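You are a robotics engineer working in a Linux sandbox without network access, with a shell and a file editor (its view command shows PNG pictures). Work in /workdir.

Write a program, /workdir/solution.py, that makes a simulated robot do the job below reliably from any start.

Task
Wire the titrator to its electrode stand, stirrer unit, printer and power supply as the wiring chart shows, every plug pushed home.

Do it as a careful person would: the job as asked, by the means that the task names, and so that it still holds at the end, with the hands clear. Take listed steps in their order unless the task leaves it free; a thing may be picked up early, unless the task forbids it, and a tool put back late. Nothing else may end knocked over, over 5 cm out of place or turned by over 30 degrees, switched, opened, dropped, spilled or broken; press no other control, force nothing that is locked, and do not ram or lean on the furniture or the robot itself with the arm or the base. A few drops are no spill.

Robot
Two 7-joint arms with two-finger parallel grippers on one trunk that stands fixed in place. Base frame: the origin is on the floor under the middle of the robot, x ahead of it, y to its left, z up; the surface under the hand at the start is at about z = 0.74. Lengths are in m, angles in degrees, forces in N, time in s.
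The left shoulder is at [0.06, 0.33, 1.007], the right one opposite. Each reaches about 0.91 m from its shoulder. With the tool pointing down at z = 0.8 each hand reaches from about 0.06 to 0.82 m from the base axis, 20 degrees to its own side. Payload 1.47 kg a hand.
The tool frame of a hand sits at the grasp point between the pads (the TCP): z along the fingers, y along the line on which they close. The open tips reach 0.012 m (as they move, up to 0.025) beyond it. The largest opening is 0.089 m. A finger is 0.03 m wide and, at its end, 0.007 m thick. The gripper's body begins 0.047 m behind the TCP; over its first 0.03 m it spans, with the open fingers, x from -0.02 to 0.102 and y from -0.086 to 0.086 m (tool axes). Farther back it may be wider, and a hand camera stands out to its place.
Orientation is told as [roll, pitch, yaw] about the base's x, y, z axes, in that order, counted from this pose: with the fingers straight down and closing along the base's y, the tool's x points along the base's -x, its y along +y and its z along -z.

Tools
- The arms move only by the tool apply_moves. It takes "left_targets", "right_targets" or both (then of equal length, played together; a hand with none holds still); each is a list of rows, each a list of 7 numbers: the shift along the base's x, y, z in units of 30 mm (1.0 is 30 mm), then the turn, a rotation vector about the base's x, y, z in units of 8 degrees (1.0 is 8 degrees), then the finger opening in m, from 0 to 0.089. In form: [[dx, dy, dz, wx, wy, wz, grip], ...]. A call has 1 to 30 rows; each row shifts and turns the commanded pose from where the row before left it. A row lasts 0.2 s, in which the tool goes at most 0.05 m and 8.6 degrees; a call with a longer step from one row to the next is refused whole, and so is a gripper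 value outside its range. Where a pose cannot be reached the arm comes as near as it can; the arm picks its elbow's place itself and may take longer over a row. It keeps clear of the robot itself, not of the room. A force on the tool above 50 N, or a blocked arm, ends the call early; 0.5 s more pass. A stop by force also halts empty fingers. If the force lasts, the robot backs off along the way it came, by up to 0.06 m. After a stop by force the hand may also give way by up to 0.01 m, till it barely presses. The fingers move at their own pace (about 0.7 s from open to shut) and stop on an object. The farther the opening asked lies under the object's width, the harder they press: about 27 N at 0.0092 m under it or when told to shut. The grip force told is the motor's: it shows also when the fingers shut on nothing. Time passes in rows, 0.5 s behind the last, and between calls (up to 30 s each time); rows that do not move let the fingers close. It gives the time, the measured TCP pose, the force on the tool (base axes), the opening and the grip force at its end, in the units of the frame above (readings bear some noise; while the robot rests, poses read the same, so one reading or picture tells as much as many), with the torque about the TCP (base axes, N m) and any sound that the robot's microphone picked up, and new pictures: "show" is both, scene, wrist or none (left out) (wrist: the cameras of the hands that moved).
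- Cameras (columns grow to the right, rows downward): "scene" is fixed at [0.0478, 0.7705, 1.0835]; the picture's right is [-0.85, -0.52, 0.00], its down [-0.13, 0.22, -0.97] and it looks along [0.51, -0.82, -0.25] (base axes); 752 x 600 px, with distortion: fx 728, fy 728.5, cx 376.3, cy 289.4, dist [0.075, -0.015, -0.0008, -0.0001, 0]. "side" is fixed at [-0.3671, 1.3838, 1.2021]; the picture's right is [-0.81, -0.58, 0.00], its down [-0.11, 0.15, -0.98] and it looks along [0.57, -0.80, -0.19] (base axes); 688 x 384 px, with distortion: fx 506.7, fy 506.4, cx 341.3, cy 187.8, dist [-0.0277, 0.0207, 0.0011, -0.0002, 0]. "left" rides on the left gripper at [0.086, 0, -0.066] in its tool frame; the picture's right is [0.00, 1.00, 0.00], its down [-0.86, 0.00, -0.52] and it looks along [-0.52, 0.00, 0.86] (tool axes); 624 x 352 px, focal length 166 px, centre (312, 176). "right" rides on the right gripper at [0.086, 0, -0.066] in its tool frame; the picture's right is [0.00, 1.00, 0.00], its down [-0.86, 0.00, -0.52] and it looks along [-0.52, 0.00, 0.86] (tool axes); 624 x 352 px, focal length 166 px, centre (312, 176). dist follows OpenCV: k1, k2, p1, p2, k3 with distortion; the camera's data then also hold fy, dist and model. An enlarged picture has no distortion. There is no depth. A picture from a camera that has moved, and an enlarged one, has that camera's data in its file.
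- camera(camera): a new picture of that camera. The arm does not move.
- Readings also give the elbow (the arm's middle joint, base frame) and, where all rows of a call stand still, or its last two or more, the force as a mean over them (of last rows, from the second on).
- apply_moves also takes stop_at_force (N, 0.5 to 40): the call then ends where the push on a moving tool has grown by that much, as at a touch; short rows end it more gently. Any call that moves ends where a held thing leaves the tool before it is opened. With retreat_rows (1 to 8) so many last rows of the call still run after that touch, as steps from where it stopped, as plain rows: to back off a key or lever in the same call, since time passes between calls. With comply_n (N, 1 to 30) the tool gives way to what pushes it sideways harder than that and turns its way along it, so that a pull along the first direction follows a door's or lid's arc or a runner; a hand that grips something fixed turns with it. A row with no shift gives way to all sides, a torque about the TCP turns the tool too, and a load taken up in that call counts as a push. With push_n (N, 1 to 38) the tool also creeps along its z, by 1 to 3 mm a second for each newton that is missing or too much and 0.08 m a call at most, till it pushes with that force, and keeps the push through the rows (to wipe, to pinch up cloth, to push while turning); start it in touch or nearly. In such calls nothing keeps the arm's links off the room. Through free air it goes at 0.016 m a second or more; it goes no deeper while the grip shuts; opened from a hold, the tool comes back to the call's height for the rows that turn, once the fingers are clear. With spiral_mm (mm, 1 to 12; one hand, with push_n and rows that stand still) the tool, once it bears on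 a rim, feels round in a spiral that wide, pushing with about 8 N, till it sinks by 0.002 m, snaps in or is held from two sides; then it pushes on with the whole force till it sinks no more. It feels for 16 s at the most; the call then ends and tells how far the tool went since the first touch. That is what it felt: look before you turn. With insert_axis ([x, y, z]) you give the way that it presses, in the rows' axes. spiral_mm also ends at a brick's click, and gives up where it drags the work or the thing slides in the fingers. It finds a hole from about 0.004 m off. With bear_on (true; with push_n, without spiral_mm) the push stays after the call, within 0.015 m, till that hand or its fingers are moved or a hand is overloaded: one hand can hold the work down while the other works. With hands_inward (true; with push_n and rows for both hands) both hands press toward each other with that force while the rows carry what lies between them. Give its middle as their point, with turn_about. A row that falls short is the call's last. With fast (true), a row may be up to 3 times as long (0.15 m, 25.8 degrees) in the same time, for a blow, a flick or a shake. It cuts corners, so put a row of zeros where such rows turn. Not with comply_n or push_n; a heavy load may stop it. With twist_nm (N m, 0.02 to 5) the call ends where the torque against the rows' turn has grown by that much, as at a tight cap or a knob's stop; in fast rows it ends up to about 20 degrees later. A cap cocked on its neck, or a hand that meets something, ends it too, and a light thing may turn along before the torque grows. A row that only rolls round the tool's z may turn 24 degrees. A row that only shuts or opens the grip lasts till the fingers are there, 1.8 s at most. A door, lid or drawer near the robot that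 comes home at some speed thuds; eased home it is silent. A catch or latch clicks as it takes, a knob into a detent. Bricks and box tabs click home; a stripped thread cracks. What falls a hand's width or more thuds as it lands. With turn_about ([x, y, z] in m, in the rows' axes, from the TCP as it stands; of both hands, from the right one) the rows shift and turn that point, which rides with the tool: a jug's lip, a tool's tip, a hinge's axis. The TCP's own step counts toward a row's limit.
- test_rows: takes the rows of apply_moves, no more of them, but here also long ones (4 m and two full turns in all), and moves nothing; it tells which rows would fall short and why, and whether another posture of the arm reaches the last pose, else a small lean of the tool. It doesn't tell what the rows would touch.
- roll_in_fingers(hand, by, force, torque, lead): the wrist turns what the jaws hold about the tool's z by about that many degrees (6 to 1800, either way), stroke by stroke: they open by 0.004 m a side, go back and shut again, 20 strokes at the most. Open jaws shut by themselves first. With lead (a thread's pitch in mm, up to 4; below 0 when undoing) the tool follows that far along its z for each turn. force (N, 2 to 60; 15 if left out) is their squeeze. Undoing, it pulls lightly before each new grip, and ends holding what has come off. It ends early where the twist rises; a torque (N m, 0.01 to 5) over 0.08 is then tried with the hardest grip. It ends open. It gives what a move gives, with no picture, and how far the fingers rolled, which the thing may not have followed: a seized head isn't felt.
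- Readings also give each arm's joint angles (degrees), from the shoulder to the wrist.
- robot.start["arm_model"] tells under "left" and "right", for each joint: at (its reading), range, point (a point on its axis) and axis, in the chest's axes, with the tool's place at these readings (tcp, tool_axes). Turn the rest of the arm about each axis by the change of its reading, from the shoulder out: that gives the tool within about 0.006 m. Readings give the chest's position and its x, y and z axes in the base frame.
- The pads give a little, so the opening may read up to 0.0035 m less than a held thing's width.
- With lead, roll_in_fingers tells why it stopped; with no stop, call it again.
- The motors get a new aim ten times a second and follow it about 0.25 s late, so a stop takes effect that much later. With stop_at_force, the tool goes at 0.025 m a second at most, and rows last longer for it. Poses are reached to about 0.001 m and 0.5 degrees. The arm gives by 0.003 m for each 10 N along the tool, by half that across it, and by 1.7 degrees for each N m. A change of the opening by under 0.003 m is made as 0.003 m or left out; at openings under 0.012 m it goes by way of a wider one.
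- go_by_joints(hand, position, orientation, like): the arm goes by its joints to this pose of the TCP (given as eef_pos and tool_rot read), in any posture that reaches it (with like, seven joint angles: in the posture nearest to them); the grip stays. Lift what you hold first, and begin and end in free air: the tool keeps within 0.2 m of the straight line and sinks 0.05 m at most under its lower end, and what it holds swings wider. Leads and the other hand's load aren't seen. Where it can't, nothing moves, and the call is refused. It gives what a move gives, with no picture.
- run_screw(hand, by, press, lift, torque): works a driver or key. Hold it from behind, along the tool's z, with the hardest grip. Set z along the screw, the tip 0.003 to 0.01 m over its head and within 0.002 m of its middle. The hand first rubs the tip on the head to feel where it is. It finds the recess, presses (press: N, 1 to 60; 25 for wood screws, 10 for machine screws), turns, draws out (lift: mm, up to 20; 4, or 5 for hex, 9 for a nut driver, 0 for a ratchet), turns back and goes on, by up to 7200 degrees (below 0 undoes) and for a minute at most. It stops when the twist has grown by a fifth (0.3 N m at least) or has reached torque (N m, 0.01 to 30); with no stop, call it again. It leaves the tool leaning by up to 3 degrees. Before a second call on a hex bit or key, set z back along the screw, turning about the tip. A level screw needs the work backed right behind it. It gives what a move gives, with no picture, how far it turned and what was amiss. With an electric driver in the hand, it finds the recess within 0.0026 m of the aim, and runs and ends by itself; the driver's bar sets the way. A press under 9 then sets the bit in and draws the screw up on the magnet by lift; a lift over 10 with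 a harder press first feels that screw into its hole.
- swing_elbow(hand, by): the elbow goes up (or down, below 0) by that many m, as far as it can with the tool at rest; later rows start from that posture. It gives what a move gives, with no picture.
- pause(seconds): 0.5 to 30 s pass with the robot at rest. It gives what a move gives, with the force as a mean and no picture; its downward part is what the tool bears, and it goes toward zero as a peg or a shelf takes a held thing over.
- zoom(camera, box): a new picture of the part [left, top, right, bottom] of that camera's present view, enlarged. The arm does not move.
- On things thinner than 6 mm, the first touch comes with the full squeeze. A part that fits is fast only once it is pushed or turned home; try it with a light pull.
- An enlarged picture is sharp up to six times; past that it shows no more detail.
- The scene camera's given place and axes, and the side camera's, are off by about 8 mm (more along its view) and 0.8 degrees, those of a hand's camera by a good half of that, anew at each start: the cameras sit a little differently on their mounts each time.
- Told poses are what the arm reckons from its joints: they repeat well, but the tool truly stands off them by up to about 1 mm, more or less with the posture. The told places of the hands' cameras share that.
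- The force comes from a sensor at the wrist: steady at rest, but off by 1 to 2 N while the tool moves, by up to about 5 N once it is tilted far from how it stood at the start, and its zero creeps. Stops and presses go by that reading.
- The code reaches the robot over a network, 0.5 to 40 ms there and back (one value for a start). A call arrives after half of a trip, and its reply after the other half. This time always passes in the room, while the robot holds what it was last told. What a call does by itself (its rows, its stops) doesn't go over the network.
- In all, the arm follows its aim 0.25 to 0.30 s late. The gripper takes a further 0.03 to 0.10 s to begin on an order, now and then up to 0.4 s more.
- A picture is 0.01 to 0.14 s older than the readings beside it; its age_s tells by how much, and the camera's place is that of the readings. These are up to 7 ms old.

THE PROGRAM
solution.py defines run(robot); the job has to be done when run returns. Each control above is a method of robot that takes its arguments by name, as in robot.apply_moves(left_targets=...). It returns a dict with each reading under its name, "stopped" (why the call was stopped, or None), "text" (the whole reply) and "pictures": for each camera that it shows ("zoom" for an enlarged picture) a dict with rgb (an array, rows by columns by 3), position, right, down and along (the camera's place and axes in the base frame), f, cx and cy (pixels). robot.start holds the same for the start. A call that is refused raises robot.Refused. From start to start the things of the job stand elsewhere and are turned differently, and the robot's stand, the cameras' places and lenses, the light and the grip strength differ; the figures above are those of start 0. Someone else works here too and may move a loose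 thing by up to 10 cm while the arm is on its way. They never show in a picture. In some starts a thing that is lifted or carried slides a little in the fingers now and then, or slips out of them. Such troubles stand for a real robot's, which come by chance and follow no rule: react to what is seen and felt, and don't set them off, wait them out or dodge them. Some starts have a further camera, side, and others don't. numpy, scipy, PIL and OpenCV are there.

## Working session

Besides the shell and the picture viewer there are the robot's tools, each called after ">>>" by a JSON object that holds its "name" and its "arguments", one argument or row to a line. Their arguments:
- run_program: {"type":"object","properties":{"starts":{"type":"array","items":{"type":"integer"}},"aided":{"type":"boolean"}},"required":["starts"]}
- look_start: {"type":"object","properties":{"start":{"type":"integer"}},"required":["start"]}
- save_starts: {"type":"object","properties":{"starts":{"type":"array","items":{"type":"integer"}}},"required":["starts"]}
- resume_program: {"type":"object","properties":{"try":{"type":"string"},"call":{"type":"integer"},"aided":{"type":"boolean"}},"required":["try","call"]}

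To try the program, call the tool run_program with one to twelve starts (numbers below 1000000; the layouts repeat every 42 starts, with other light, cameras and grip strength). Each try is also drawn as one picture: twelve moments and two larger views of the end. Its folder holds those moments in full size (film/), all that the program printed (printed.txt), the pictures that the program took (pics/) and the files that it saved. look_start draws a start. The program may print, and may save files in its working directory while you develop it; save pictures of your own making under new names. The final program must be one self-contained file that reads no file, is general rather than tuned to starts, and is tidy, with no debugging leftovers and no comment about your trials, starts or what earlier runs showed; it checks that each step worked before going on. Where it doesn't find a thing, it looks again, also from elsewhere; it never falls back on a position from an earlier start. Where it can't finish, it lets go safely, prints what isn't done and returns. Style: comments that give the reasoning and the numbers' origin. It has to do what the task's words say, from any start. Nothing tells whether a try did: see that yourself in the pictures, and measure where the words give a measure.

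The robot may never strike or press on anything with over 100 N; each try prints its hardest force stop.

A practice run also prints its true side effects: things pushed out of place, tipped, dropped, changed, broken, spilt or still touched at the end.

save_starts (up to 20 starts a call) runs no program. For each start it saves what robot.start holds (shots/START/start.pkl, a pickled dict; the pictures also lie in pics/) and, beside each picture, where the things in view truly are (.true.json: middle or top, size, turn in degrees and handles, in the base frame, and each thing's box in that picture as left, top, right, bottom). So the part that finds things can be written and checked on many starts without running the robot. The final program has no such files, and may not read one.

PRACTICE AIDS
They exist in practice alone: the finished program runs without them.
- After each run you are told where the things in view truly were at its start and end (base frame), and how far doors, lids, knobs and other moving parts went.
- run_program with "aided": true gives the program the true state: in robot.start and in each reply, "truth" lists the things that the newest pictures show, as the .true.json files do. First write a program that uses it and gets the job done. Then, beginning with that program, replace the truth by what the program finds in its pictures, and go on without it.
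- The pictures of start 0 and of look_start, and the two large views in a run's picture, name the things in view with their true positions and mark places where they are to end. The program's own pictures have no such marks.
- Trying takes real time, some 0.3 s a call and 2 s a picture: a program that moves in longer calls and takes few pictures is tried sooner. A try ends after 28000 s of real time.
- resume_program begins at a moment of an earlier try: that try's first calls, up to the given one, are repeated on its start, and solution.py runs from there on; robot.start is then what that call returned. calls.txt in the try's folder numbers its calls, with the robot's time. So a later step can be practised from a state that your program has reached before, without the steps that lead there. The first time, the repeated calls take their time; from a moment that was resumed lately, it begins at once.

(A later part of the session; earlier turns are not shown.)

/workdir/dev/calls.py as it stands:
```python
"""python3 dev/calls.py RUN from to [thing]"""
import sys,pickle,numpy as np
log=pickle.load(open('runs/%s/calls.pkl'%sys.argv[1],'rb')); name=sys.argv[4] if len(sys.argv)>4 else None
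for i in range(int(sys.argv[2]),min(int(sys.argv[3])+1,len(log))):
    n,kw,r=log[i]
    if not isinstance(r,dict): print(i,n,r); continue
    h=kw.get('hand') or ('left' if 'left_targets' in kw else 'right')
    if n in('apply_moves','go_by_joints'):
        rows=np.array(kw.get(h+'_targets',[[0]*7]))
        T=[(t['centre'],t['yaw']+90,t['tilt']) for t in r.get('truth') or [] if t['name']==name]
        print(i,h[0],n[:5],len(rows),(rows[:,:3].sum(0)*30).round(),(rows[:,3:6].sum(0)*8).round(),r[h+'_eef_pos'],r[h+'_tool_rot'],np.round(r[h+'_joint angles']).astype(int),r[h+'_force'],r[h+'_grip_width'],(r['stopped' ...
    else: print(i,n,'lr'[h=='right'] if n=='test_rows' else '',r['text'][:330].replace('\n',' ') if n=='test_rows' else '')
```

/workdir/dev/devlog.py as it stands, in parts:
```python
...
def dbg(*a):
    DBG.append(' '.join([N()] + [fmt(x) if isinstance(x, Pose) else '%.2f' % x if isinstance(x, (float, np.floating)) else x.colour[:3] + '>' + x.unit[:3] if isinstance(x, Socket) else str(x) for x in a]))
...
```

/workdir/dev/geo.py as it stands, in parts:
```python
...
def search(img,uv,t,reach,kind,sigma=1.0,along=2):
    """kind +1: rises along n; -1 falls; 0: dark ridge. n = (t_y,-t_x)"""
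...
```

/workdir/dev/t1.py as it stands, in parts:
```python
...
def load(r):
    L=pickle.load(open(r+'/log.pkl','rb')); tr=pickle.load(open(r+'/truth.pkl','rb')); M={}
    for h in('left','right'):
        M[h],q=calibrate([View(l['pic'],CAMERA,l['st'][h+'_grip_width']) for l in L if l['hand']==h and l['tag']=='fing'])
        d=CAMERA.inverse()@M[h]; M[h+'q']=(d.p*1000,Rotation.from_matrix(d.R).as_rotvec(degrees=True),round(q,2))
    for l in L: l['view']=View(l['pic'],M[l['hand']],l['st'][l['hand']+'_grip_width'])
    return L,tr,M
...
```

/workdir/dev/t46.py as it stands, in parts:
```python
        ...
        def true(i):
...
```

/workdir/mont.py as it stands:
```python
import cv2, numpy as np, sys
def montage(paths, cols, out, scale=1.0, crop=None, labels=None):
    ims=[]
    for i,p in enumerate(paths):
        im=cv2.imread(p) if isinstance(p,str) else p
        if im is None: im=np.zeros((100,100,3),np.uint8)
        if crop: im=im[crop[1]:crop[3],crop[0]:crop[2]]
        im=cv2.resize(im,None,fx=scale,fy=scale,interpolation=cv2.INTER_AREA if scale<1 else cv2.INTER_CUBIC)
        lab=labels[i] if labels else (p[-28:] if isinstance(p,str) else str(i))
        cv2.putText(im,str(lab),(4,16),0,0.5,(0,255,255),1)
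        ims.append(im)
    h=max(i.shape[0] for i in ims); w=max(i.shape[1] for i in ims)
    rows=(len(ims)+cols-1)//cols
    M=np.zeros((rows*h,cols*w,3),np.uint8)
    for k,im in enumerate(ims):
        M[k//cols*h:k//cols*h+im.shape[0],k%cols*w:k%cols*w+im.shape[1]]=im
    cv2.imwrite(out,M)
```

```bash
cd /workdir && cat dev/rp.py; cat dev/t58.py | head -40; python3 dev/t58.py 036 | grep -v big
```

```text
"""offline access to a recorded run"""
import sys,glob,pickle,time; sys.path.insert(0,'dev'); sys.path.insert(0,'.')
import p1_vision as V; V.dbg=lambda *a:None
from p1_vision import *
from mont import montage
np.set_printoptions(precision=2,suppress=True,linewidth=220)
CAMERA=Pose(R=np.diag([-1.,1,-1]))@Pose([0.0864,0,-0.066],[[0,-0.856,-0.517],[1,0,0],[0,-0.517,0.856]])
def hp(s,h): return Pose(s[h+'_eef_pos'],Rotation.from_euler('xyz',s[h+'_tool_rot'],degrees=True).as_matrix())
def fmt(p): return '%s %s' % (p.p * 1e3, Rotation.from_matrix(p.R).as_rotvec(degrees=True))
def tface(t): return level([*t['centre'][:2],BENCH+.046],t['yaw']+90).moved([-.07,0,0])
class Rec:
    def __init__(s,run):
        if not run.startswith('runs/'): run='runs/'+run
        s.run=run; s.log=pickle.load(open(run+'/calls.pkl','rb')); s.mount={}
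        for h in('left','right'):
            s.mount[h]=CAMERA
            idx=[i for i,(n,kw,r) in enumerate(s.log) if n=='zoom' and kw['camera']==h][:2]
            if idx: s.mount[h]=calibrate([s.view(i) for i in idx])[0]
    def st(s,i):
        while not(isinstance(s.log[i][2],dict) and 'left_grip_width' in s.log[i][2]): i-=1
        return s.log[i][2]
    def pics(s): return [i for i,(n,kw,r) in enumerate(s.log) if n in('zoom','camera')]
    def view(s,i):
        n,kw,r=s.log[i]; h=kw['camera']
        return View(r['pictures']['zoom' if n=='zoom' else h],hp(s.st(i),h),s.mount[h],s.st(i)[h+'_grip_width'])
    def truth(s,i,name): return [t for t in s.log[i][2].get('truth') or [] if t['name']==name]
def img(v,s=1): return cv2.resize(v.rgb[...,::-1].astype(np.uint8),None,fx=s,fy=s,interpolation=cv2.INTER_CUBIC)
def draw(v,c,pose,im,col=(0,255,0),s=1):
    for cloud in PARTS[c]:
        h=cv2.convexHull((v.project(pose(cloud))*s+(s-1)/2).astype(np.float32))
        cv2.polylines(im,[(h*16).round().astype(np.int32)],True,col,1,cv2.LINE_AA,4)
def drawface(v,n,pose,im,col=(255,0,255),s=1):
    for pts in (along_lines(rectangle(0,*label_frame(n),2.5))[0],along_lines([l for p,y in zip(UNITS[n].ports,port_offsets(n)) for l in hole_rim(p.fits,y,3)])[0]):
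        for u in v.project(pose(pts))*s+(s-1)/2: cv2.circle(im,tuple((u*16).round().astype(int)),12,col,-1,cv2.LINE_AA,4)
if __name__=='__main__':
    R=Rec(sys.argv[1]); idx=eval(sys.argv[2]) if len(sys.argv)>2 else R.pics(); sc=float(sys.argv[3]) if len(sys.argv)>3 else 1
    idx=[i for i in idx if i in R.pics()]
    montage([img(R.view(i)) for i in idx],int(3/sc),'v/m1.png',sc,labels=idx)
import sys; sys.path.insert(0,'dev')
from rp import *
import os
for run in sorted(sum((glob.glob('runs/%s_start*'%r) for r in sys.argv[1:]),[])):
    if not os.path.exists(run+'/calls.pkl'): continue
    log=pickle.load(open(run+'/calls.pkl','rb'))
    R=Rec.__new__(Rec); R.log=log
    first={};last={};mx={}
    for i,(n,kw,r) in enumerate(log):
        if isinstance(r,dict):
            for t in r.get('truth') or []:
                if t['name'] in UNITS: first.setdefault(t['name'],t); last[t['name']]=t
        if n=='go_by_joints' and i:
            j=np.array(R.st(i-1)[kw['hand']+'_joint angles'])
            if not isinstance(r,dict): print('   REFUSED',i,kw['hand'],j)
            elif abs(j-np.array(r[kw['hand']+'_joint angles'])).max()>110 and kw['like'][0]>0 and j[6]<0: print('   big',i,kw['hand'],j.round(),r['time']-R.st(i-1)['time'])
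    print(run[5:],*['%s %.0fmm %.0fdeg;'%(n[:3],1e3*length(np.subtract(first[n]['centre'],last[n]['centre'])),last[n]['yaw']-first[n]['yaw']) for n in first if length(np.subtract(first[n]['centre'],last[n]['centre']))>.004 or abs(last[n]['yaw']-first[n]['yaw'])>3])
036_start244
036_start245
036_start246
036_start247
036_start248
036_start249
036_start250 tit 4mm -2deg;
036_start251
036_start252
036_start253 tit 44mm 1deg;
036_start254
036_start255
```

```bash
cd /workdir && sed -n 175,197p runs/036_start245/dbg.txt | cut -c1-200; sed -n 245,282p runs/036_start245/dbg.txt | cut -c1-200; sed -n 482,540p runs/036_start245/dbg.txt | cut -c1-200; python3 dev/calls.py 036_start245 385 398; rm -f v/m1.png; python3 dev/rp.py 036_start245 "[387,389,391,406,408,410,680,682,684]" 1
```

```text
[259] CONNECT blu>pri [516.1 -259.9 746.5|0.0 0.0 -60.0] failures 0 wound 0 goal None
[262] right wound False [30. -46. -40. 125. -28. 93. -137.] 
[265] above 0.87 [-0.3 0.7 0.0|0.0 0.0 3.3] 1.00
[265] entry [0. 0. 30.] 0 direct 0 solid 0
[268] hover [0.3 -4.5 0.0|0.0 0.0 0.2] 1.00
[270] down [-0.2 0.1 -0.7|0.1 -0.2 -0.0] False
[271] light 16.00 2.00
[272] width 16.00 [11.1 -0.0 -19.8|0.0 0.0 0.0]
[276] hold 16.00 [10.3 0.0 -19.9|-0.1 0.3 -0.0] 1.00
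[278] face printer 0.87 fit [-7.5 2.4 1.8|-0.0 -0.0 -0.1] 1.00
[281] hold 16.00 [10.3 0.0 -19.9|-0.1 0.4 -0.2] 1.00
[281] lineup face [-1.5 -1.3 -2.2|0.0 0.0 0.0] 1.00
[283] touch [0.14 -0.24 -0.88] [-0.6 -0.5 -0.1]
[284] push [2.2 0.32 -0.7] [-5.5 -0.61 1.2] 
[285] push [2.6 0.47 -0.67] [-8.1 -0.41 1.3] 
[286] push [4.14 0.23 -0.74] [-10.3 -0.81 2.2] 
[287] push [4.81 0.3 -0.53] [-12.7 -0.91 1.9] 
[288] push [5.31 0.14 -0.63] [-16. -0.42 3.3] 
[289] push [9.44 0.05 -0.38] [-11.2 -0.31 -0.4] SNAP
[290] eased [9.34 0.12 -0.34] [-0.3 -0.1 -3.4]
[290] pushed True 11.20 slid -0.16
[297] plugs red
[297] plugs yellow
[373] left wound False [30. -46. -40. 125. -28. 93. -137.] 
[375] face titrator 0.71 fit [-0.4 5.0 2.3|0.1 -0.0 -0.2] 0.99
[375] inspect yel>tit -1.21 1.00
[377] face titrator 0.68 fit [0.6 2.5 0.2|-0.1 0.0 0.0] 0.98
[377] inspect red>tit 0.57 1.00
[379] face stirrer unit 0.60 fit [0.0 1.0 2.8|0.0 0.1 0.2] 1.00
[379] inspect yel>sti -1.05 1.00
[381] face electrode stand 0.67 fit [1.6 1.4 2.0|-0.0 -0.0 -0.0] 1.00
[381] inspect red>ele -0.76 1.00
[383] right wound False [30. -46. -40. 125. -28. 94. -137.] 
[385] face power supply 0.72 fit [2.0 0.1 1.9|-0.1 -0.0 -0.1] 1.00
[385] inspect bla>pow -0.59 0.76
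[387] face printer 0.73 fit [1.1 0.1 2.9|-0.0 0.1 0.1] 1.00
[387] inspect blu>pri 1.52 0.43
[389] face printer 0.77 fit [0.2 -1.2 -0.3|-0.0 -0.0 0.2] 1.00
[389] inspect blu>pri 0.88 0.31
[391] face printer 0.78 fit [-0.1 2.0 0.6|0.1 0.0 0.0] 1.00
[391] inspect blu>pri 2.52 0.48
[395] TROUBLE the blue plug is not home
[397] face titrator 0.73 fit [-0.3 -6.3 0.5|-0.0 -0.2 0.1] 1.00
[397] inspect bla>tit -1.30 0.71
[399] face titrator 0.73 fit [-0.1 1.1 0.1|0.0 -0.1 -0.1] 1.00
[399] inspect blu>tit -0.94 1.00
[403] plugs red
[403] plugs yellow
[403] plugs blue
[403] plugs black
[406] face printer 0.76 fit [0.4 -0.8 -0.4|-0.1 -0.0 -0.1] 1.00
[406] inspect blu>pri 3.60 0.70
[408] face printer 0.75 fit [-0.2 -1.5 -0.2|-0.0 0.1 0.1] 1.00
[408] inspect blu>pri 2.92 0.37
[410] face printer 0.77 fit [-0.2 2.4 0.2|0.0 -0.1 -0.1] 1.00
[410] inspect blu>pri 3.35 0.80
[414] TROUBLE the blue plug is not home
[418] plugs red
[418] plugs yellow
[418] plugs blue 0.51 [641.4 -329.0 746.5|-0.0 -0.0 -110.0] 19
[418] plugs black 0.43 [675.4 -646.0 746.5|0.0 0.0 0.0] 24 0.41 [467.4 -643.0 746.5|0.0 0.0 -10.0] 3
[684] inspect blu>pri 7.99 0.30
[686] RETRIEVE blu>pri 30 [0.63 -0.38 0.75]
[688] right wound False [30. -46. -40. 125. -28. 93. -137.] 
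[690] DRAW right blu>pri [644.0 -396.3 746.5|0.0 0.0 -53.9] wound 0 at 12 cost 72 [594.3 -262.1 765.0|0.0 0.0 -83.9] to [515.36 -222.06 746.5]
[694] down [0.4 0.8 3.7|0.3 -0.3 0.4] True
[695] pinched 2.40
[696] drawn [514.4 -221.7 769.2|0.3 0.0 -83.9] 2.40 
[700] TROUBLE the blue plug is not home
[704] plugs red
[704] plugs yellow
[704] plugs blue 0.81 [620.3 -185.8 746.5|0.0 0.0 20.0] 46
[704] plugs black 0.44 [673.3 -645.8 746.5|0.0 0.0 0.0] 24 0.42 [477.6 640.1 746.5|0.0 0.0 10.0] 2
[704] CONNECT blu>pri [620.3 -185.8 746.5|0.0 0.0 20.0] failures 21 wound 0 goal None
[707] right wound False [30. -46. -40. 125. -28. 93. -137.] 
[710] above 0.86 [1.6 1.4 0.0|0.0 0.0 4.9] 1.00
[710] entry [0. 0. 30.] 0 direct 0 solid 0
[713] hover [-1.2 2.5 0.0|0.0 0.0 -0.1] 1.00
[715] down [-0.6 0.4 -0.3|-0.2 0.2 0.1] False
[716] light 16.00 1.20
[717] width 16.00 [11.3 -0.0 -20.3|0.0 0.0 0.0]
[720] hold 16.00 [11.0 0.1 -20.4|-0.0 0.9 0.0] 1.00
[722] face printer 0.89 fit [0.6 -0.1 -0.4|0.0 -0.0 -0.3] 1.00
[725] hold 16.00 [11.0 0.0 -20.4|-0.0 1.2 0.0] 1.00
[725] lineup face [-1.3 -1.2 -2.3|0.0 0.0 0.0] 1.00
[727] touch [1.13 -0.52 -1.04] [-0.4 0.4 0.7]
[728] push [2.99 -0.11 -1.07] [-5. -0.21 0.] 
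[729] push [3.46 -0.15 -0.93] [-7.9 -1.21 1.6] 
[730] push [4.66 0.26 -1.25] [-9.3 -0.62 1.9] 
[731] push [9.7 -0.05 -1.12] [-8. -0.01 0.] SNAP
[732] eased [9.67 -0.05 -1.18] [0.4 0.4 -2.5]
[732] pushed True 8.00 slid 0.17
[737] left wound False [30. -46. -40. 125. -28. 93. -137.] 
[739] face titrator 0.71 fit [-0.1 2.8 -0.3|-0.1 0.3 0.1] 1.00
[739] inspect yel>tit -1.45 1.00
[741] face titrator 0.71 fit [-0.1 2.7 -0.2|0.1 -0.1 0.1] 1.00
[741] inspect red>tit 0.37 1.00
[743] face stirrer unit 0.59 fit [0.1 0.3 -0.2|0.0 -0.1 -0.1] 1.00
[743] inspect yel>sti -0.85 1.00
[745] face electrode stand 0.69 fit [-0.2 -0.3 0.1|0.1 0.1 0.2] 1.00
[745] inspect red>ele -0.92 1.00
[747] right wound False [30. -46. -40. 125. -28. 93. -137.] 
[749] face power supply 0.77 fit [-0.0 0.5 0.2|0.1 0.1 0.3] 1.00
[749] inspect bla>pow -0.59 0.75
[751] face printer 0.75 fit [1.9 0.6 2.6|0.0 0.1 0.2] 1.00
[751] inspect blu>pri 0.18 1.00
[753] face titrator 0.73 fit [-0.3 -6.0 0.5|0.0 -0.1 0.0] 1.00
[753] inspect bla>tit -1.01 0.73
[755] face titrator 0.73 fit [0.5 0.6 0.1|-0.1 -0.1 -0.3] 1.00
[755] inspect blu>tit -0.71 1.00
calls 757 real 2231
385 zoom  
386 r apply 4 [  6. 140.   0.] [ 0. -0. -5.] [0.5878, -0.1784, 0.8758] [0.2, -29.9, 0.0] [ 145  -16 -130  129  -62   20 -114] [0.4, 0.3, 0.0] 0.0887 
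387 zoom  
388 r apply 2 [  1. -54.   3.] [-0. -0. -0.] [0.5893, -0.2313, 0.8779] [-0.3, -30.1, 0.4] [ 135  -14 -127  132  -58   16 -122] [0.2, -0.1, 0.4] 0.0887 
389 zoom  
390 r apply 3 [-0. 80.  0.] [ 0.  0. -0.] [0.5898, -0.1507, 0.8788] [0.3, -29.9, 0.0] [ 149  -18 -129  126  -62   24 -111] [0.2, -0.1, 0.3] 0.0887 
391 zoom  
392 r apply 4 [ 32. -53.   1.] [-0. 30.  0.] [0.6216, -0.2033, 0.8788] [-0.1, -0.2, 0.2] [ 148  -38 -124   97  -35   64 -145] [0.5, 0.3, 0.5] 0.0228 
393 r apply 17 [ 20.  -0. -69.] [ 0.  0. -0.] [0.6414, -0.2035, 0.815] [0.0, -0.1, 0.2] [ 153  -47 -129   94  -41   60 -144] [0.3, -0.5, 0.4] 0.0228 stopped in row 17 (right hand): the force on the tool changed by as mu
394 r apply 5 [ 0.  0. 50.] [0. 0. 0.] [0.6415, -0.2043, 0.8657] [0.0, -0.2, 0.2] [ 151  -43 -125   92  -38   65 -145] [0.2, -0.1, 0.4] 0.0228 
395 r apply 2 [ 0.  0. 54.] [0. 0. 0.] [0.6417, -0.2039, 0.9201] [0.0, -0.2, 0.3] [ 151  -39 -124   88  -34   71 -148] [0.3, 0.0, 0.1] 0.0228 
396 r apply 5 [-68. 142. -41.] [ -0. -30.  -2.] [0.5738, -0.0622, 0.8781] [0.0, -29.6, -1.9] [ 158  -26 -124  119  -68   38  -98] [0.5, 0.1, 0.0] 0.0887 
397 zoom  
398 r apply 1 [ 1. 30.  1.] [-0. -0.  0.] [0.5741, -0.0321, 0.8788] [-0.1, -30.2, -1.9] [ 162  -30 -122  115  -72   43  -94] [0.2, 0.0, 0.3] 0.0887 
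```

View /workdir/v/m1.png

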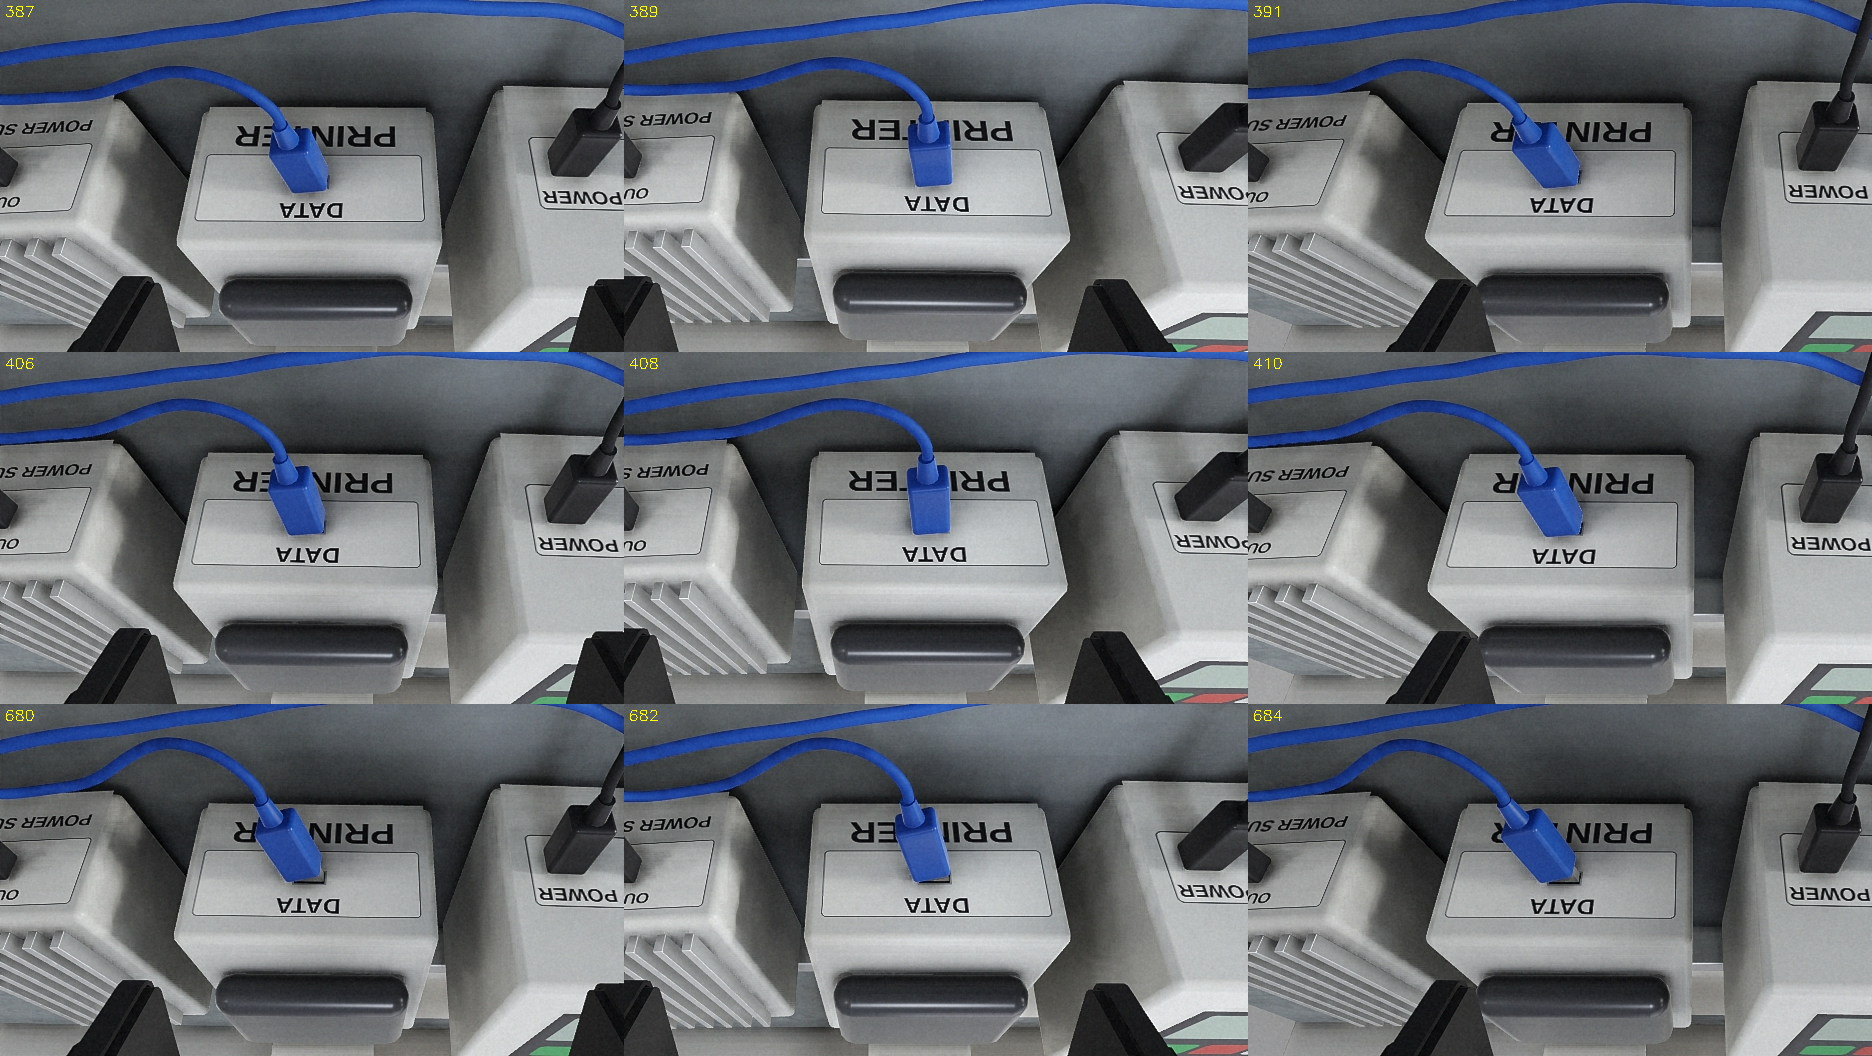

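```bash
cd /workdir && grep -n "CONNECT\|TROUBLE\|inspect\|pushed\|DRAW\|RETRIEVE\|pulled\|lay down\|plugs black" runs/036_start255/dbg.txt | cut -c1-200 | sed -n 1,140p; sed -n 1,75p dev/p1_vision.py
```

```text
9:[25] plugs black 0.82 [463.8 -54.7 746.5|0.0 0.0 30.0] 46 0.79 [433.8 -7.7 746.5|0.0 0.0 30.0] 46 0.54 [433.5 -2.2 746.5|0.0 0.0 30.0] 1
14:[28] CONNECT red>ele [438.8 112.3 746.5|0.0 0.0 30.0] failures 0 wound 0 goal [460.6 189.3 746.5|0.0 0.0 25.0]
22:[40] lay down [460.6 189.3 746.5|0.0 0.0 25.0]
26:[50] plugs black 0.82 [463.9 -55.4 746.5|0.0 0.0 30.0] 46 0.78 [434.9 -7.4 746.5|0.0 0.0 30.0] 46 0.55 [434.6 -3.1 746.5|0.0 0.0 30.0] 1
31:[53] CONNECT bla>tit [434.9 -7.4 746.5|0.0 0.0 30.0] failures 0 wound 0 goal [460.6 114.6 746.5|0.0 0.0 25.0]
39:[65] lay down [460.6 114.6 746.5|0.0 0.0 25.0]
43:[75] plugs black 0.83 [467.9 -54.5 746.5|0.0 0.0 30.0] 46 0.83 [461.9 106.5 746.5|0.0 0.0 50.0] 46 0.81 [460.8 112.5 746.5|0.0 0.0 50.0] 15
47:[78] CONNECT red>tit [463.9 63.5 746.5|0.0 0.0 20.0] failures 0 wound 0 goal [480.6 148.5 746.5|0.0 0.0 25.0]
55:[90] lay down [480.6 148.5 746.5|0.0 0.0 25.0]
59:[100] plugs black 0.81 [467.5 -54.9 746.5|0.0 0.0 30.0] 46 0.75 [464.5 97.1 746.5|0.0 0.0 50.0] 46 0.66 [461.9 104.1 746.5|0.0 0.0 50.0] 15
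66:[103] CONNECT red>ele [459.9 187.1 746.5|0.0 0.0 40.0] failures 0 wound 0 goal None
86:[132] pushed True 13.30 slid 0.23
90:[139] plugs black 0.84 [464.0 97.4 746.5|0.0 0.0 50.0] 46 0.83 [462.4 103.8 746.5|0.0 0.0 50.0] 15 0.81 [468.0 -54.6 746.5|0.0 0.0 30.0] 46
95:[139] CONNECT red>tit [490.4 163.8 746.5|0.0 0.0 -60.0] failures 0 wound 0 goal None
115:[171] pushed True 8.31 slid 1.29
119:[178] plugs black 0.85 [464.1 98.3 746.5|0.0 0.0 50.0] 46 0.82 [460.6 104.7 746.5|0.0 0.0 50.0] 16 0.81 [467.1 -54.7 746.5|0.0 0.0 30.0] 46
120:[178] CONNECT yel>tit [482.6 442.7 746.5|0.0 0.0 -20.0] failures 0 wound 0 goal None
139:[210] pushed True 7.37 slid 0.26
143:[217] plugs black 0.84 [463.2 97.8 746.5|0.0 0.0 50.0] 46 0.82 [462.5 104.2 746.5|0.0 0.0 50.0] 16 0.77 [467.2 -54.2 746.5|0.0 0.0 30.0] 46
144:[217] CONNECT yel>sti [499.5 472.2 746.5|0.0 0.0 70.0] failures 0 wound 0 goal None
164:[249] pushed True 8.97 slid 0.49
168:[256] plugs black 0.81 [468.0 -54.6 746.5|0.0 0.0 30.0] 46 0.81 [464.0 98.4 746.5|0.0 0.0 50.0] 46 0.48 [462.2 105.6 746.5|0.0 0.0 50.0] 15
169:[256] CONNECT blu>tit [450.0 -165.6 746.5|0.0 0.0 -30.0] failures 0 wound 0 goal None
188:[285] pushed True 10.40 slid 1.16
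192:[292] plugs black 0.80 [469.7 -50.5 746.5|0.0 0.0 20.0] 45 0.56 [463.7 97.5 746.5|0.0 0.0 50.0] 46 0.51 [475.9 -44.3 746.5|0.0 0.0 0.0] 29 0.47 [460.9 100.7 746.5|0.0 0.0 50.0] 16
193:[292] CONNECT blu>pri [425.7 -210.5 746.5|0.0 0.0 -70.0] failures 0 wound 0 goal None
212:[322] pushed True 7.99 slid 0.68
216:[329] plugs black 0.83 [522.8 -19.1 746.5|0.0 0.0 0.0] 46 0.52 [520.3 -14.4 746.5|0.0 0.0 0.0] 7 0.50 [463.8 99.9 746.5|0.0 0.0 50.0] 46
217:[329] CONNECT bla>pow [522.8 -19.1 746.5|0.0 0.0 0.0] failures 0 wound 0 goal None
222:[341] DRAW right bla>pow [522.8 -19.1 746.5|0.0 0.0 0.0] wound 0 at 2 cost 8 [478.2 -19.1 765.0|0.0 0.0 24.0] to [414.8 10.9 746.5]
226:[351] TROUBLE there is no room beside the black plug
230:[355] plugs black 0.79 [456.5 23.0 746.5|0.0 0.0 20.0] 46 0.66 [454.1 26.3 746.5|0.0 0.0 10.0] 6
231:[355] CONNECT bla>tit [456.5 23.0 746.5|0.0 0.0 20.0] failures 0 wound 0 goal None
250:[386] pushed True 8.22 slid -0.69
254:[393] plugs black 0.41 [471.5 112.1 746.5|0.0 0.0 0.0] 46
256:[396] inspect bla>pow 3.45 0.00
258:[398] inspect bla>pow 2.59 0.00
260:[400] inspect bla>pow 3.69 0.00
261:[400] TROUBLE the black plug is not home
265:[404] plugs black 0.41 [397.0 -544.4 746.5|0.0 0.0 -10.0] 3
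267:[407] inspect bla>pow 3.23 0.00
269:[409] inspect bla>pow 2.50 0.00
271:[411] inspect bla>pow 3.22 0.00
272:[411] TROUBLE the black plug is not home
276:[415] plugs black 0.43 [463.5 107.8 746.5|0.0 0.0 -10.0] 1
278:[418] inspect bla>pow 3.31 0.00
280:[420] inspect bla>pow 2.45 0.00
282:[422] inspect bla>pow 3.53 0.00
283:[424] RETRIEVE bla>pow 20 [0.36 0.01 0.75]
285:[428] DRAW right bla>pow [339.5 23.9 746.5|0.0 0.0 131.8] wound 0 at 8 cost 32 [414.9 -45.5 765.0|0.0 0.0 -4.2] to [424.17 -125.47 746.5]
289:[438] TROUBLE the black plug is not home
293:[442] plugs black
295:[445] inspect bla>pow 3.11 0.00
297:[447] inspect bla>pow 2.13 0.00
299:[449] inspect bla>pow 3.53 0.00
300:[451] RETRIEVE bla>pow 22 [0.35 0. 0.75]
302:[455] DRAW right bla>pow [333.7 18.7 746.5|0.0 0.0 131.8] wound 0 at 9 cost 36 [413.6 -62.5 765.0|0.0 0.0 -18.2] to [424.17 -142.45 746.5]
306:[465] TROUBLE the black plug is not home
310:[469] plugs black
312:[472] inspect bla>pow 3.40 0.00
314:[474] inspect bla>pow 2.54 0.00
316:[476] inspect bla>pow 3.87 0.00
317:[478] RETRIEVE bla>pow 43 [0.48 0.11 0.75]
319:[482] DRAW right bla>pow [503.4 119.9 746.5|0.0 0.0 17.8] wound 0 at 12 cost 48 [372.9 84.4 765.0|0.0 0.0 -4.2] to [364.17 -35.63 746.5]
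323:[492] TROUBLE the black plug is not home
327:[496] plugs black 0.79 [434.6 15.8 746.5|0.0 0.0 60.0] 46 0.79 [433.3 19.6 746.5|0.0 0.0 60.0] 10
328:[496] CONNECT bla>pow [434.6 15.8 746.5|0.0 0.0 60.0] failures 6 wound 0 goal None
348:[527] pushed True 7.91 slid -0.47
351:[534] inspect yel>tit -0.99 1.00
353:[536] inspect red>tit -0.82 1.00
355:[538] inspect yel>sti -0.80 1.00
357:[540] inspect red>ele -0.82 1.00
360:[544] inspect bla>pow -0.35 0.71
362:[546] inspect blu>pri 0.09 1.00
364:[548] inspect bla>tit 1.39 0.71
366:[550] inspect bla>tit 0.03 0.72
368:[552] inspect blu>tit -1.14 1.00
"""Wire the titrator to its electrode stand, stirrer unit, printer and power supply.

Everything is found with the hands' cameras, by fitting the known shapes of the units'
faces and of the plugs to the pictures. Each round looks at the bench afresh and deals
with one plug: it is freed from other leads if need be, taken, lined up with its port
and pushed until it snaps in. At the end each port is looked at once more.
"""
import itertools
from collections import Counter, namedtuple
from contextlib import suppress

import cv2
import numpy as np
from scipy.ndimage import gaussian_filter1d
from scipy.spatial.transform import Rotation

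MM = 0.001
UP = np.array([0.0, 0.0, 1.0])
BENCH = 0.74

# ---------------------------------------------------------------- the equipment
# Sizes are in mm, measured in enlarged pictures of the things themselves.

# The wiring chart: each lead's unit, and its port on the titrator.
CHART = {
    "red": ("electrode stand", "PH"),
    "yellow": ("stirrer unit", "STIRRER"),
    "blue": ("printer", "PRINTER"),
    "black": ("power supply", "POWER"),
}

# A port has the colour of the plugs that fit it, and its name printed above it
# (letters so wide and high). A unit's name is printed below its ports.
Port = namedtuple("Port", "name fits letters")
Unit = namedtuple("Unit", "width height letters ports")
UNITS = {
    "electrode stand": Unit(90, 70, (67, 5), [Port("SIGNAL", "red", (28, 5.4))]),
    "stirrer unit": Unit(110, 78, (85, 8.3), [Port("CONTROL", "yellow", (30, 4.4))]),
    "titrator": Unit(240, 100, (82, 10.5), [
        Port("PH", "red", (13.5, 6.7)), Port("TEMP", "red", (28.5, 6.7)),
        Port("STIRRER", "yellow", (31, 4.4)), Port("PC", "blue", (14, 6.7)),
        Port("PRINTER", "blue", (31.5, 4.6)), Port("POWER", "black", (31, 5.5))]),
    "printer": Unit(110, 95, (71, 11), [Port("DATA", "blue", (26, 6.9))]),
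    "power supply": Unit(90, 78, (68, 6.1), [Port("OUTPUT", "black", (29, 4.8))]),
}
PORT_HEIGHT = 46
PORT_PITCH = 36.7

# A plug's metal tip: its length, then its half width and half height or its
# radius; the same for its hole, which is some 0.3 mm wider all round.
Tip = namedtuple("Tip", "length section hole")
TIPS = {
    "red": Tip(12, (1.75,), (2.05,)),
    "yellow": Tip(11, (5.85, 4.0), (6.23, 4.3)),
    "blue": Tip(7, (6.0, 2.25), (6.31, 2.62)),
    "black": Tip(8, (2.75,), (3.05,)),
}
BODY = np.array([15.0, 8.0, 6.5])  # half length, width and height of any plug's body
BODY_ROUNDING = 2.6
SLEEVE = (10.0, 4.3, 2.9)  # behind the body: length, radius at the body and at the cord
CORD_STEP = 0.01  # m between the points by which a cord is followed


# ---------------------------------------------------------------- geometry

class Pose:
    """A frame: its origin p and its axes, the columns of R."""

    def __init__(self, p=(0, 0, 0), R=np.eye(3)):
        self.p, self.R = np.array(p, float), np.array(R, float)

    def __call__(self, points):
        return np.asarray(points, float) @ self.R.T + self.p

    def __matmul__(self, other):
```

```bash
cd /workdir && awk -F'[][]' '$2>=95 && $2<=200' runs/036_start253/dbg.txt | grep -v "plugs" | cut -c1-200
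```

```text
[95] eased [15.13 0.08 -1.19] [-2.67 -2.23 -1.7]
[95] pushed True 8.78 slid 0.63
[102] CONNECT yel>tit [530.1 341.1 746.5|0.0 0.0 20.0] failures 0 wound 0 goal None
[105] left wound False [30. -46. -40. 125. -28. 93. -137.] 
[108] above 0.90 [1.4 -0.3 0.0|0.0 0.0 -1.4] 1.00
[108] entry [0. 0. 30.] 0 direct 0 solid 0
[111] hover [-2.4 2.2 0.0|0.0 0.0 -0.1] 1.00
[113] down [-0.2 -0.5 -0.2|-0.2 -0.0 0.2] False
[114] light 16.00 2.50
[115] width 16.00 [11.3 0.0 -20.3|0.0 0.0 0.0]
[118] hold 16.30 [5.4 0.2 -20.9|0.1 -0.5 -0.3] 0.92
[120] face titrator 0.86 fit [-0.8 -0.9 2.5|-0.1 -0.2 -0.0] 1.00
[123] hold 16.30 [5.5 0.2 -20.9|0.2 -0.3 -0.3] 0.98
[123] lineup face [-0.1 -2.1 -3.0|0.0 0.0 0.0] 0.60
[126] touch [-0.18 -0.55 -0.45] [-0.99 -0.41 -0.2]
[127] push [0.44 -0.45 -1.16] [-7.41 0.6 0.] 
[128] push [0.74 -0.42 -2.16] [-9.02 1.28 -0.1] 
[129] push [0.96 -0.27 -2.87] [-11.73 1.85 -0.7] 
[130] push [2. -0.58 -3.31] [-13.91 0.72 -0.5] 
[131] push [3.18 -0.75 -4.5] [-15.82 1.19 -1.5] 
[132] push [4.08 -0.38 -5.8] [-16.51 0.59 -3.3] 
[133] push [8.14 -0.86 -7.26] [-18.01 0.87 -3.] 
[134] push [10.99 -0.93 -5.74] [-18.31 0.46 0.3] 
[135] push [12.12 -1.06 -6.05] [-24.14 3.29 2.6] 
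[136] push [12.78 -1.05 -6.2] [-24.02 1.19 0.6] 
[137] push [15.41 -1.33 -6.61] [-27.64 3.04 1.9] 
[138] push [21.73 -0.75 -4.39] [-19.2 0.25 0.5] 
[139] push [26.04 -1.17 -3.62] [-19.6 0.04 0.6] 
[140] push [29.97 -0.85 -2.97] [-21.02 1.33 1.8] 
[141] push [32.77 -0.59 -2.67] [-22.82 1.1 1.8] 
[142] push [40.56 2.78 -2.08] [-11.71 0.75 0.1] 
[143] push [40.38 2.51 -2.25] [-23.06 4.8 3.] 
[144] push [42.18 2.04 -2.15] [-21.23 1.92 1.9] 
[145] push [50.06 4.6 -1.89] [-13.42 1.33 -0.8] 
[146] push [50.63 4.16 -1.94] [-20.54 2.93 0.9] 
[147] push [50.66 4.07 -1.95] [-24.45 3.98 2.1] 
[148] push [52.42 2.1 -2.1] [-24.6 -0.02 1.1] 
[149] push [54.67 -0.41 -2.1] [-25.45 -3.63 -1.1] 
[150] push [56.24 -2.26 -1.85] [-27.25 -3.76 0.4] 
[151] push [58.83 -4.29 -1.8] [-24.41 -7.02 -0.6] 
[152] push [59.44 -4.71 -1.8] [-32.06 -3.22 1.9] 
[153] push [59.44 -4.77 -1.8] [-37.6 -0.09 2.5] 
[154] push [59.44 -4.72 -1.8] [-45.04 2.81 4.4] 
[155] eased [59.37 -4.82 -1.85] [-3.18 -1.54 0.7]
[155] pushed False 45.04 slid 59.37
[157] lay down [523.9 90.8 746.5|0.0 0.0 0.0]
[163] TROUBLE the yellow plug does not go home
[167] CONNECT yel>tit [572.7 95.1 746.5|0.0 0.0 30.0] failures 1 wound 0 goal None
[170] left wound False [30. -46. -40. 125. -28. 93. -137.] 
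[173] above 0.68 [-0.7 4.4 0.0|0.0 0.0 21.7] 0.43
[173] entry [-12. 0. 30.] 0 direct 12 solid 0
[176] hover [11.0 1.4 0.0|0.0 0.0 -3.2] 0.38
[178] down [-3.3 0.5 -0.7|0.1 0.2 -0.4] False
[179] light 20.50 16.30
[182] TROUBLE the yellow plug is not squarely in the fingers
[186] CONNECT yel>tit [574.5 95.4 746.5|0.0 0.0 30.0] failures 2 wound 0 goal None
[189] left wound False [30. -46. -40. 125. -28. 94. -136.] 
[192] above 0.68 [-2.8 1.7 0.0|0.0 0.0 19.1] 0.40
[192] entry [0. 0. 30.] 0 direct 0 solid 0
[195] hover [3.8 4.8 0.0|0.0 0.0 -1.5] 0.24
[197] TROUBLE the yellow plug has moved
```

```bash
cd /workdir; cat > dev/t70.py <<'E'
import glob,re,sys,numpy as np
rows=[]
for f in sorted(glob.glob('runs/0[23]*_start*/dbg.txt')):
    if int(f[5:8])<int(sys.argv[1]): continue
    cur=None
    for l in open(f):
        m=re.search(r'CONNECT (\S+)',l)
        if m: sock=m.group(1)
        if ' touch ' in l:
            v=[float(x) for x in re.findall(r'-?\d+\.?\d*',l.split('touch')[1])]; cur=[v]
        elif ' push ' in l and cur is not None:
            v=[float(x) for x in re.findall(r'-?\d+\.?\d*',l.split('push')[1])]; cur.append(v)
        elif 'pushed' in l and cur is not None:
            w=l.split(); a=np.array([c[:6] for c in cur])
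            rows.append((f[5:-8],w[0],sock,w[2]=='True',float(w[-1]),a)); cur=None
print(len(rows))
for r in rows:
    a=r[5]
    if not r[3] or r[4]>5: print(*r[:5],'touch %.1f'%a[0,0],'maxF %.0f'%-a[:,3].min(),' '.join('%.0f:%.0f'%(x[0],-x[3]) for x in a[:14]), '| zmin %.1f'%a[:,2].min())
import collections
d=collections.defaultdict(list)
for r in rows:
    if r[3]: d[r[2]].append((r[5][0,0],-r[5][:,3].min(),r[4],r[5][:,2].min()))
for k,v in sorted(d.items()):
    v=np.array(v); print(k,len(v),'touch',np.percentile(v[:,0],[0,10,50,100]).round(1),'F',np.percentile(v[:,1],[50,90,100]).round(0),'slid',np.percentile(v[:,2],[50,90,100]).round(0),'z',np.percentile(v[:,3],[0,5,50]).round(1))
E
python3 dev/t70.py 24
```

```text
615
024_start104 [503] blu>pri True 27.7 touch 1.8 maxF 15 2:1 4:5 5:7 7:7 11:7 15:8 19:7 24:7 28:7 32:8 33:15 37:9 | zmin -0.4
024_start115 [503] blu>pri False 74.52 touch 0.5 maxF 42 1:1 1:6 3:8 4:8 9:7 14:5 19:4 21:8 24:4 28:7 30:6 33:7 37:7 41:8 | zmin -3.6
024_start115 [547] blu>pri True 10.98 touch 1.6 maxF 15 2:-0 3:5 4:6 7:9 10:7 14:7 16:12 17:15 21:9 | zmin -0.7
024_start87 [469] red>tit True 11.12 touch 9.4 maxF 31 9:1 10:4 12:4 14:10 16:10 16:18 17:21 17:25 18:25 18:27 19:31 21:30 26:24 | zmin -5.1
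029_start125 [426] yel>sti True 16.5 touch 4.9 maxF 25 5:-0 7:6 9:6 9:12 11:17 14:13 16:14 24:6 25:13 25:18 26:23 26:25 30:19 | zmin -2.4
036_start250 [229] red>tit False 27.46 touch 1.4 maxF 44 1:0 4:4 5:7 5:10 8:10 8:22 8:24 10:24 14:26 16:23 18:29 20:30 22:30 24:30 | zmin -2.6
036_start253 [155] yel>tit False 59.37 touch -0.2 maxF 45 -0:1 0:7 1:9 1:12 2:14 3:16 4:17 8:18 11:18 12:24 13:24 15:28 22:19 26:20 | zmin -7.3
bla>pow 77 touch [-0.3  0.1  0.8  2.5] F [14. 15. 15.] slid [-0.  0.  2.] z [-0.9 -0.5 -0.1]
bla>tit 76 touch [0.4 1.2 1.9 4.2] F [14. 15. 19.] slid [0. 1. 2.] z [-1.4 -1.1 -0.6]
blu>pri 81 touch [-1.   0.4  1.4  3.2] F [13. 15. 16.] slid [ 1.  2. 28.] z [-1.7 -1.2 -0.8]
blu>tit 76 touch [-0.1  0.8  1.8  3.4] F [14. 16. 18.] slid [1. 1. 2.] z [-1.6 -1.4 -1. ]
red>ele 75 touch [0.3 1.3 2.4 4.3] F [14. 15. 15.] slid [-1.  0.  1.] z [-1.4 -1.1 -0.7]
red>tit 76 touch [1.  1.7 3.  9.4] F [14. 15. 31.] slid [ 1.  2. 11.] z [-5.1 -1.9 -1.3]
yel>sti 75 touch [0.8 1.3 2.1 4.9] F [14. 15. 25.] slid [-0.  0. 16.] z [-2.4 -1.1 -0.7]
yel>tit 76 touch [1.  2.  3.  4.9] F [14. 16. 34.] slid [0. 1. 2.] z [-1.9 -1.5 -1. ]
```

```bash
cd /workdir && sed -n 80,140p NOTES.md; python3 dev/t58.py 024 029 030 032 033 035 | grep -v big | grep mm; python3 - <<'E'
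import glob,json
for s in range(0,42):
    f=glob.glob(f'shots/{s}/**/*side*.true.json',recursive=True)+glob.glob(f'shots/{s}/**/*.true.json',recursive=True)
    d={}
    for g in f:
        j=json.load(open(g))
        j=j if isinstance(j,list) else j.get('things',j)
        for t in j:
            if t['name'] in('titrator','printer','power supply','stirrer unit','electrode stand'): d[t['name'][:3]]=t
    print(s,*['%s %.0f/%.0f'%(k,1e3*(t.get('centre') or t.get('middle'))[0],t['yaw']+90 if 'yaw' in t else 0) for k,t in sorted(d.items())])
E
```

```text
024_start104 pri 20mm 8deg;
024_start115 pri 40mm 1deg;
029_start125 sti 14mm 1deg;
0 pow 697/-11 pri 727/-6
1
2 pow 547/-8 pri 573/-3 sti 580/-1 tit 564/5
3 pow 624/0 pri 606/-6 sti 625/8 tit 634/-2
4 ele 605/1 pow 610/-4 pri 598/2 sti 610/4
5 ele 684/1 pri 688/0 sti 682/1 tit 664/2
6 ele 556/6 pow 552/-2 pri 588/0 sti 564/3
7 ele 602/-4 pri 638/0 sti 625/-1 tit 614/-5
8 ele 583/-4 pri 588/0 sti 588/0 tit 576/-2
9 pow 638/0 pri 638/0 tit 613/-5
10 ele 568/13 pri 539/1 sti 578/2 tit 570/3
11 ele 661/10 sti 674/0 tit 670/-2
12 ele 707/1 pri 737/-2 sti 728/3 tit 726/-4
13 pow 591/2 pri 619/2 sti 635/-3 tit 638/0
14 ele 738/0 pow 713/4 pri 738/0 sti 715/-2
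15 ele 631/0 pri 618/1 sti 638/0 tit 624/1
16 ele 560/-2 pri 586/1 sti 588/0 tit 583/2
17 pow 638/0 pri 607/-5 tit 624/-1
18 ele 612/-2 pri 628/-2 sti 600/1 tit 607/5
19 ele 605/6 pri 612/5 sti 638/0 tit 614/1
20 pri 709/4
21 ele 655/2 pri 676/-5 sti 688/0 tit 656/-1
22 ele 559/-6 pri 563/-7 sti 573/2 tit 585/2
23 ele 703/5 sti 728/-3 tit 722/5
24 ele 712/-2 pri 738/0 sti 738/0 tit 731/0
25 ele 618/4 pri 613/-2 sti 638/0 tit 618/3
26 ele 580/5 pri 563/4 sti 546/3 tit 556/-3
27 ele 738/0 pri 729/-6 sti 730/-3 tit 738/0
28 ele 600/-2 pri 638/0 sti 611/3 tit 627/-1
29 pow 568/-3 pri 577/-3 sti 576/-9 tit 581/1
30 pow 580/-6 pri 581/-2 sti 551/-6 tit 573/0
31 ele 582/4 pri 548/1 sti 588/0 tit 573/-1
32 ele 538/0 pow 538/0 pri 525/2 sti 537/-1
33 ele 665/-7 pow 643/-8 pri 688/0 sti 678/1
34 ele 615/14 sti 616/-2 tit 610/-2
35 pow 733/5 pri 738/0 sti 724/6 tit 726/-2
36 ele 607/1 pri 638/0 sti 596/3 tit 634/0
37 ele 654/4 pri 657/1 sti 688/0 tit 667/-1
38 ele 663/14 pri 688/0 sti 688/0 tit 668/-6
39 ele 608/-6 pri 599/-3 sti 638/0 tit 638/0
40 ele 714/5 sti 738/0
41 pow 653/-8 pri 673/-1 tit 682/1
```

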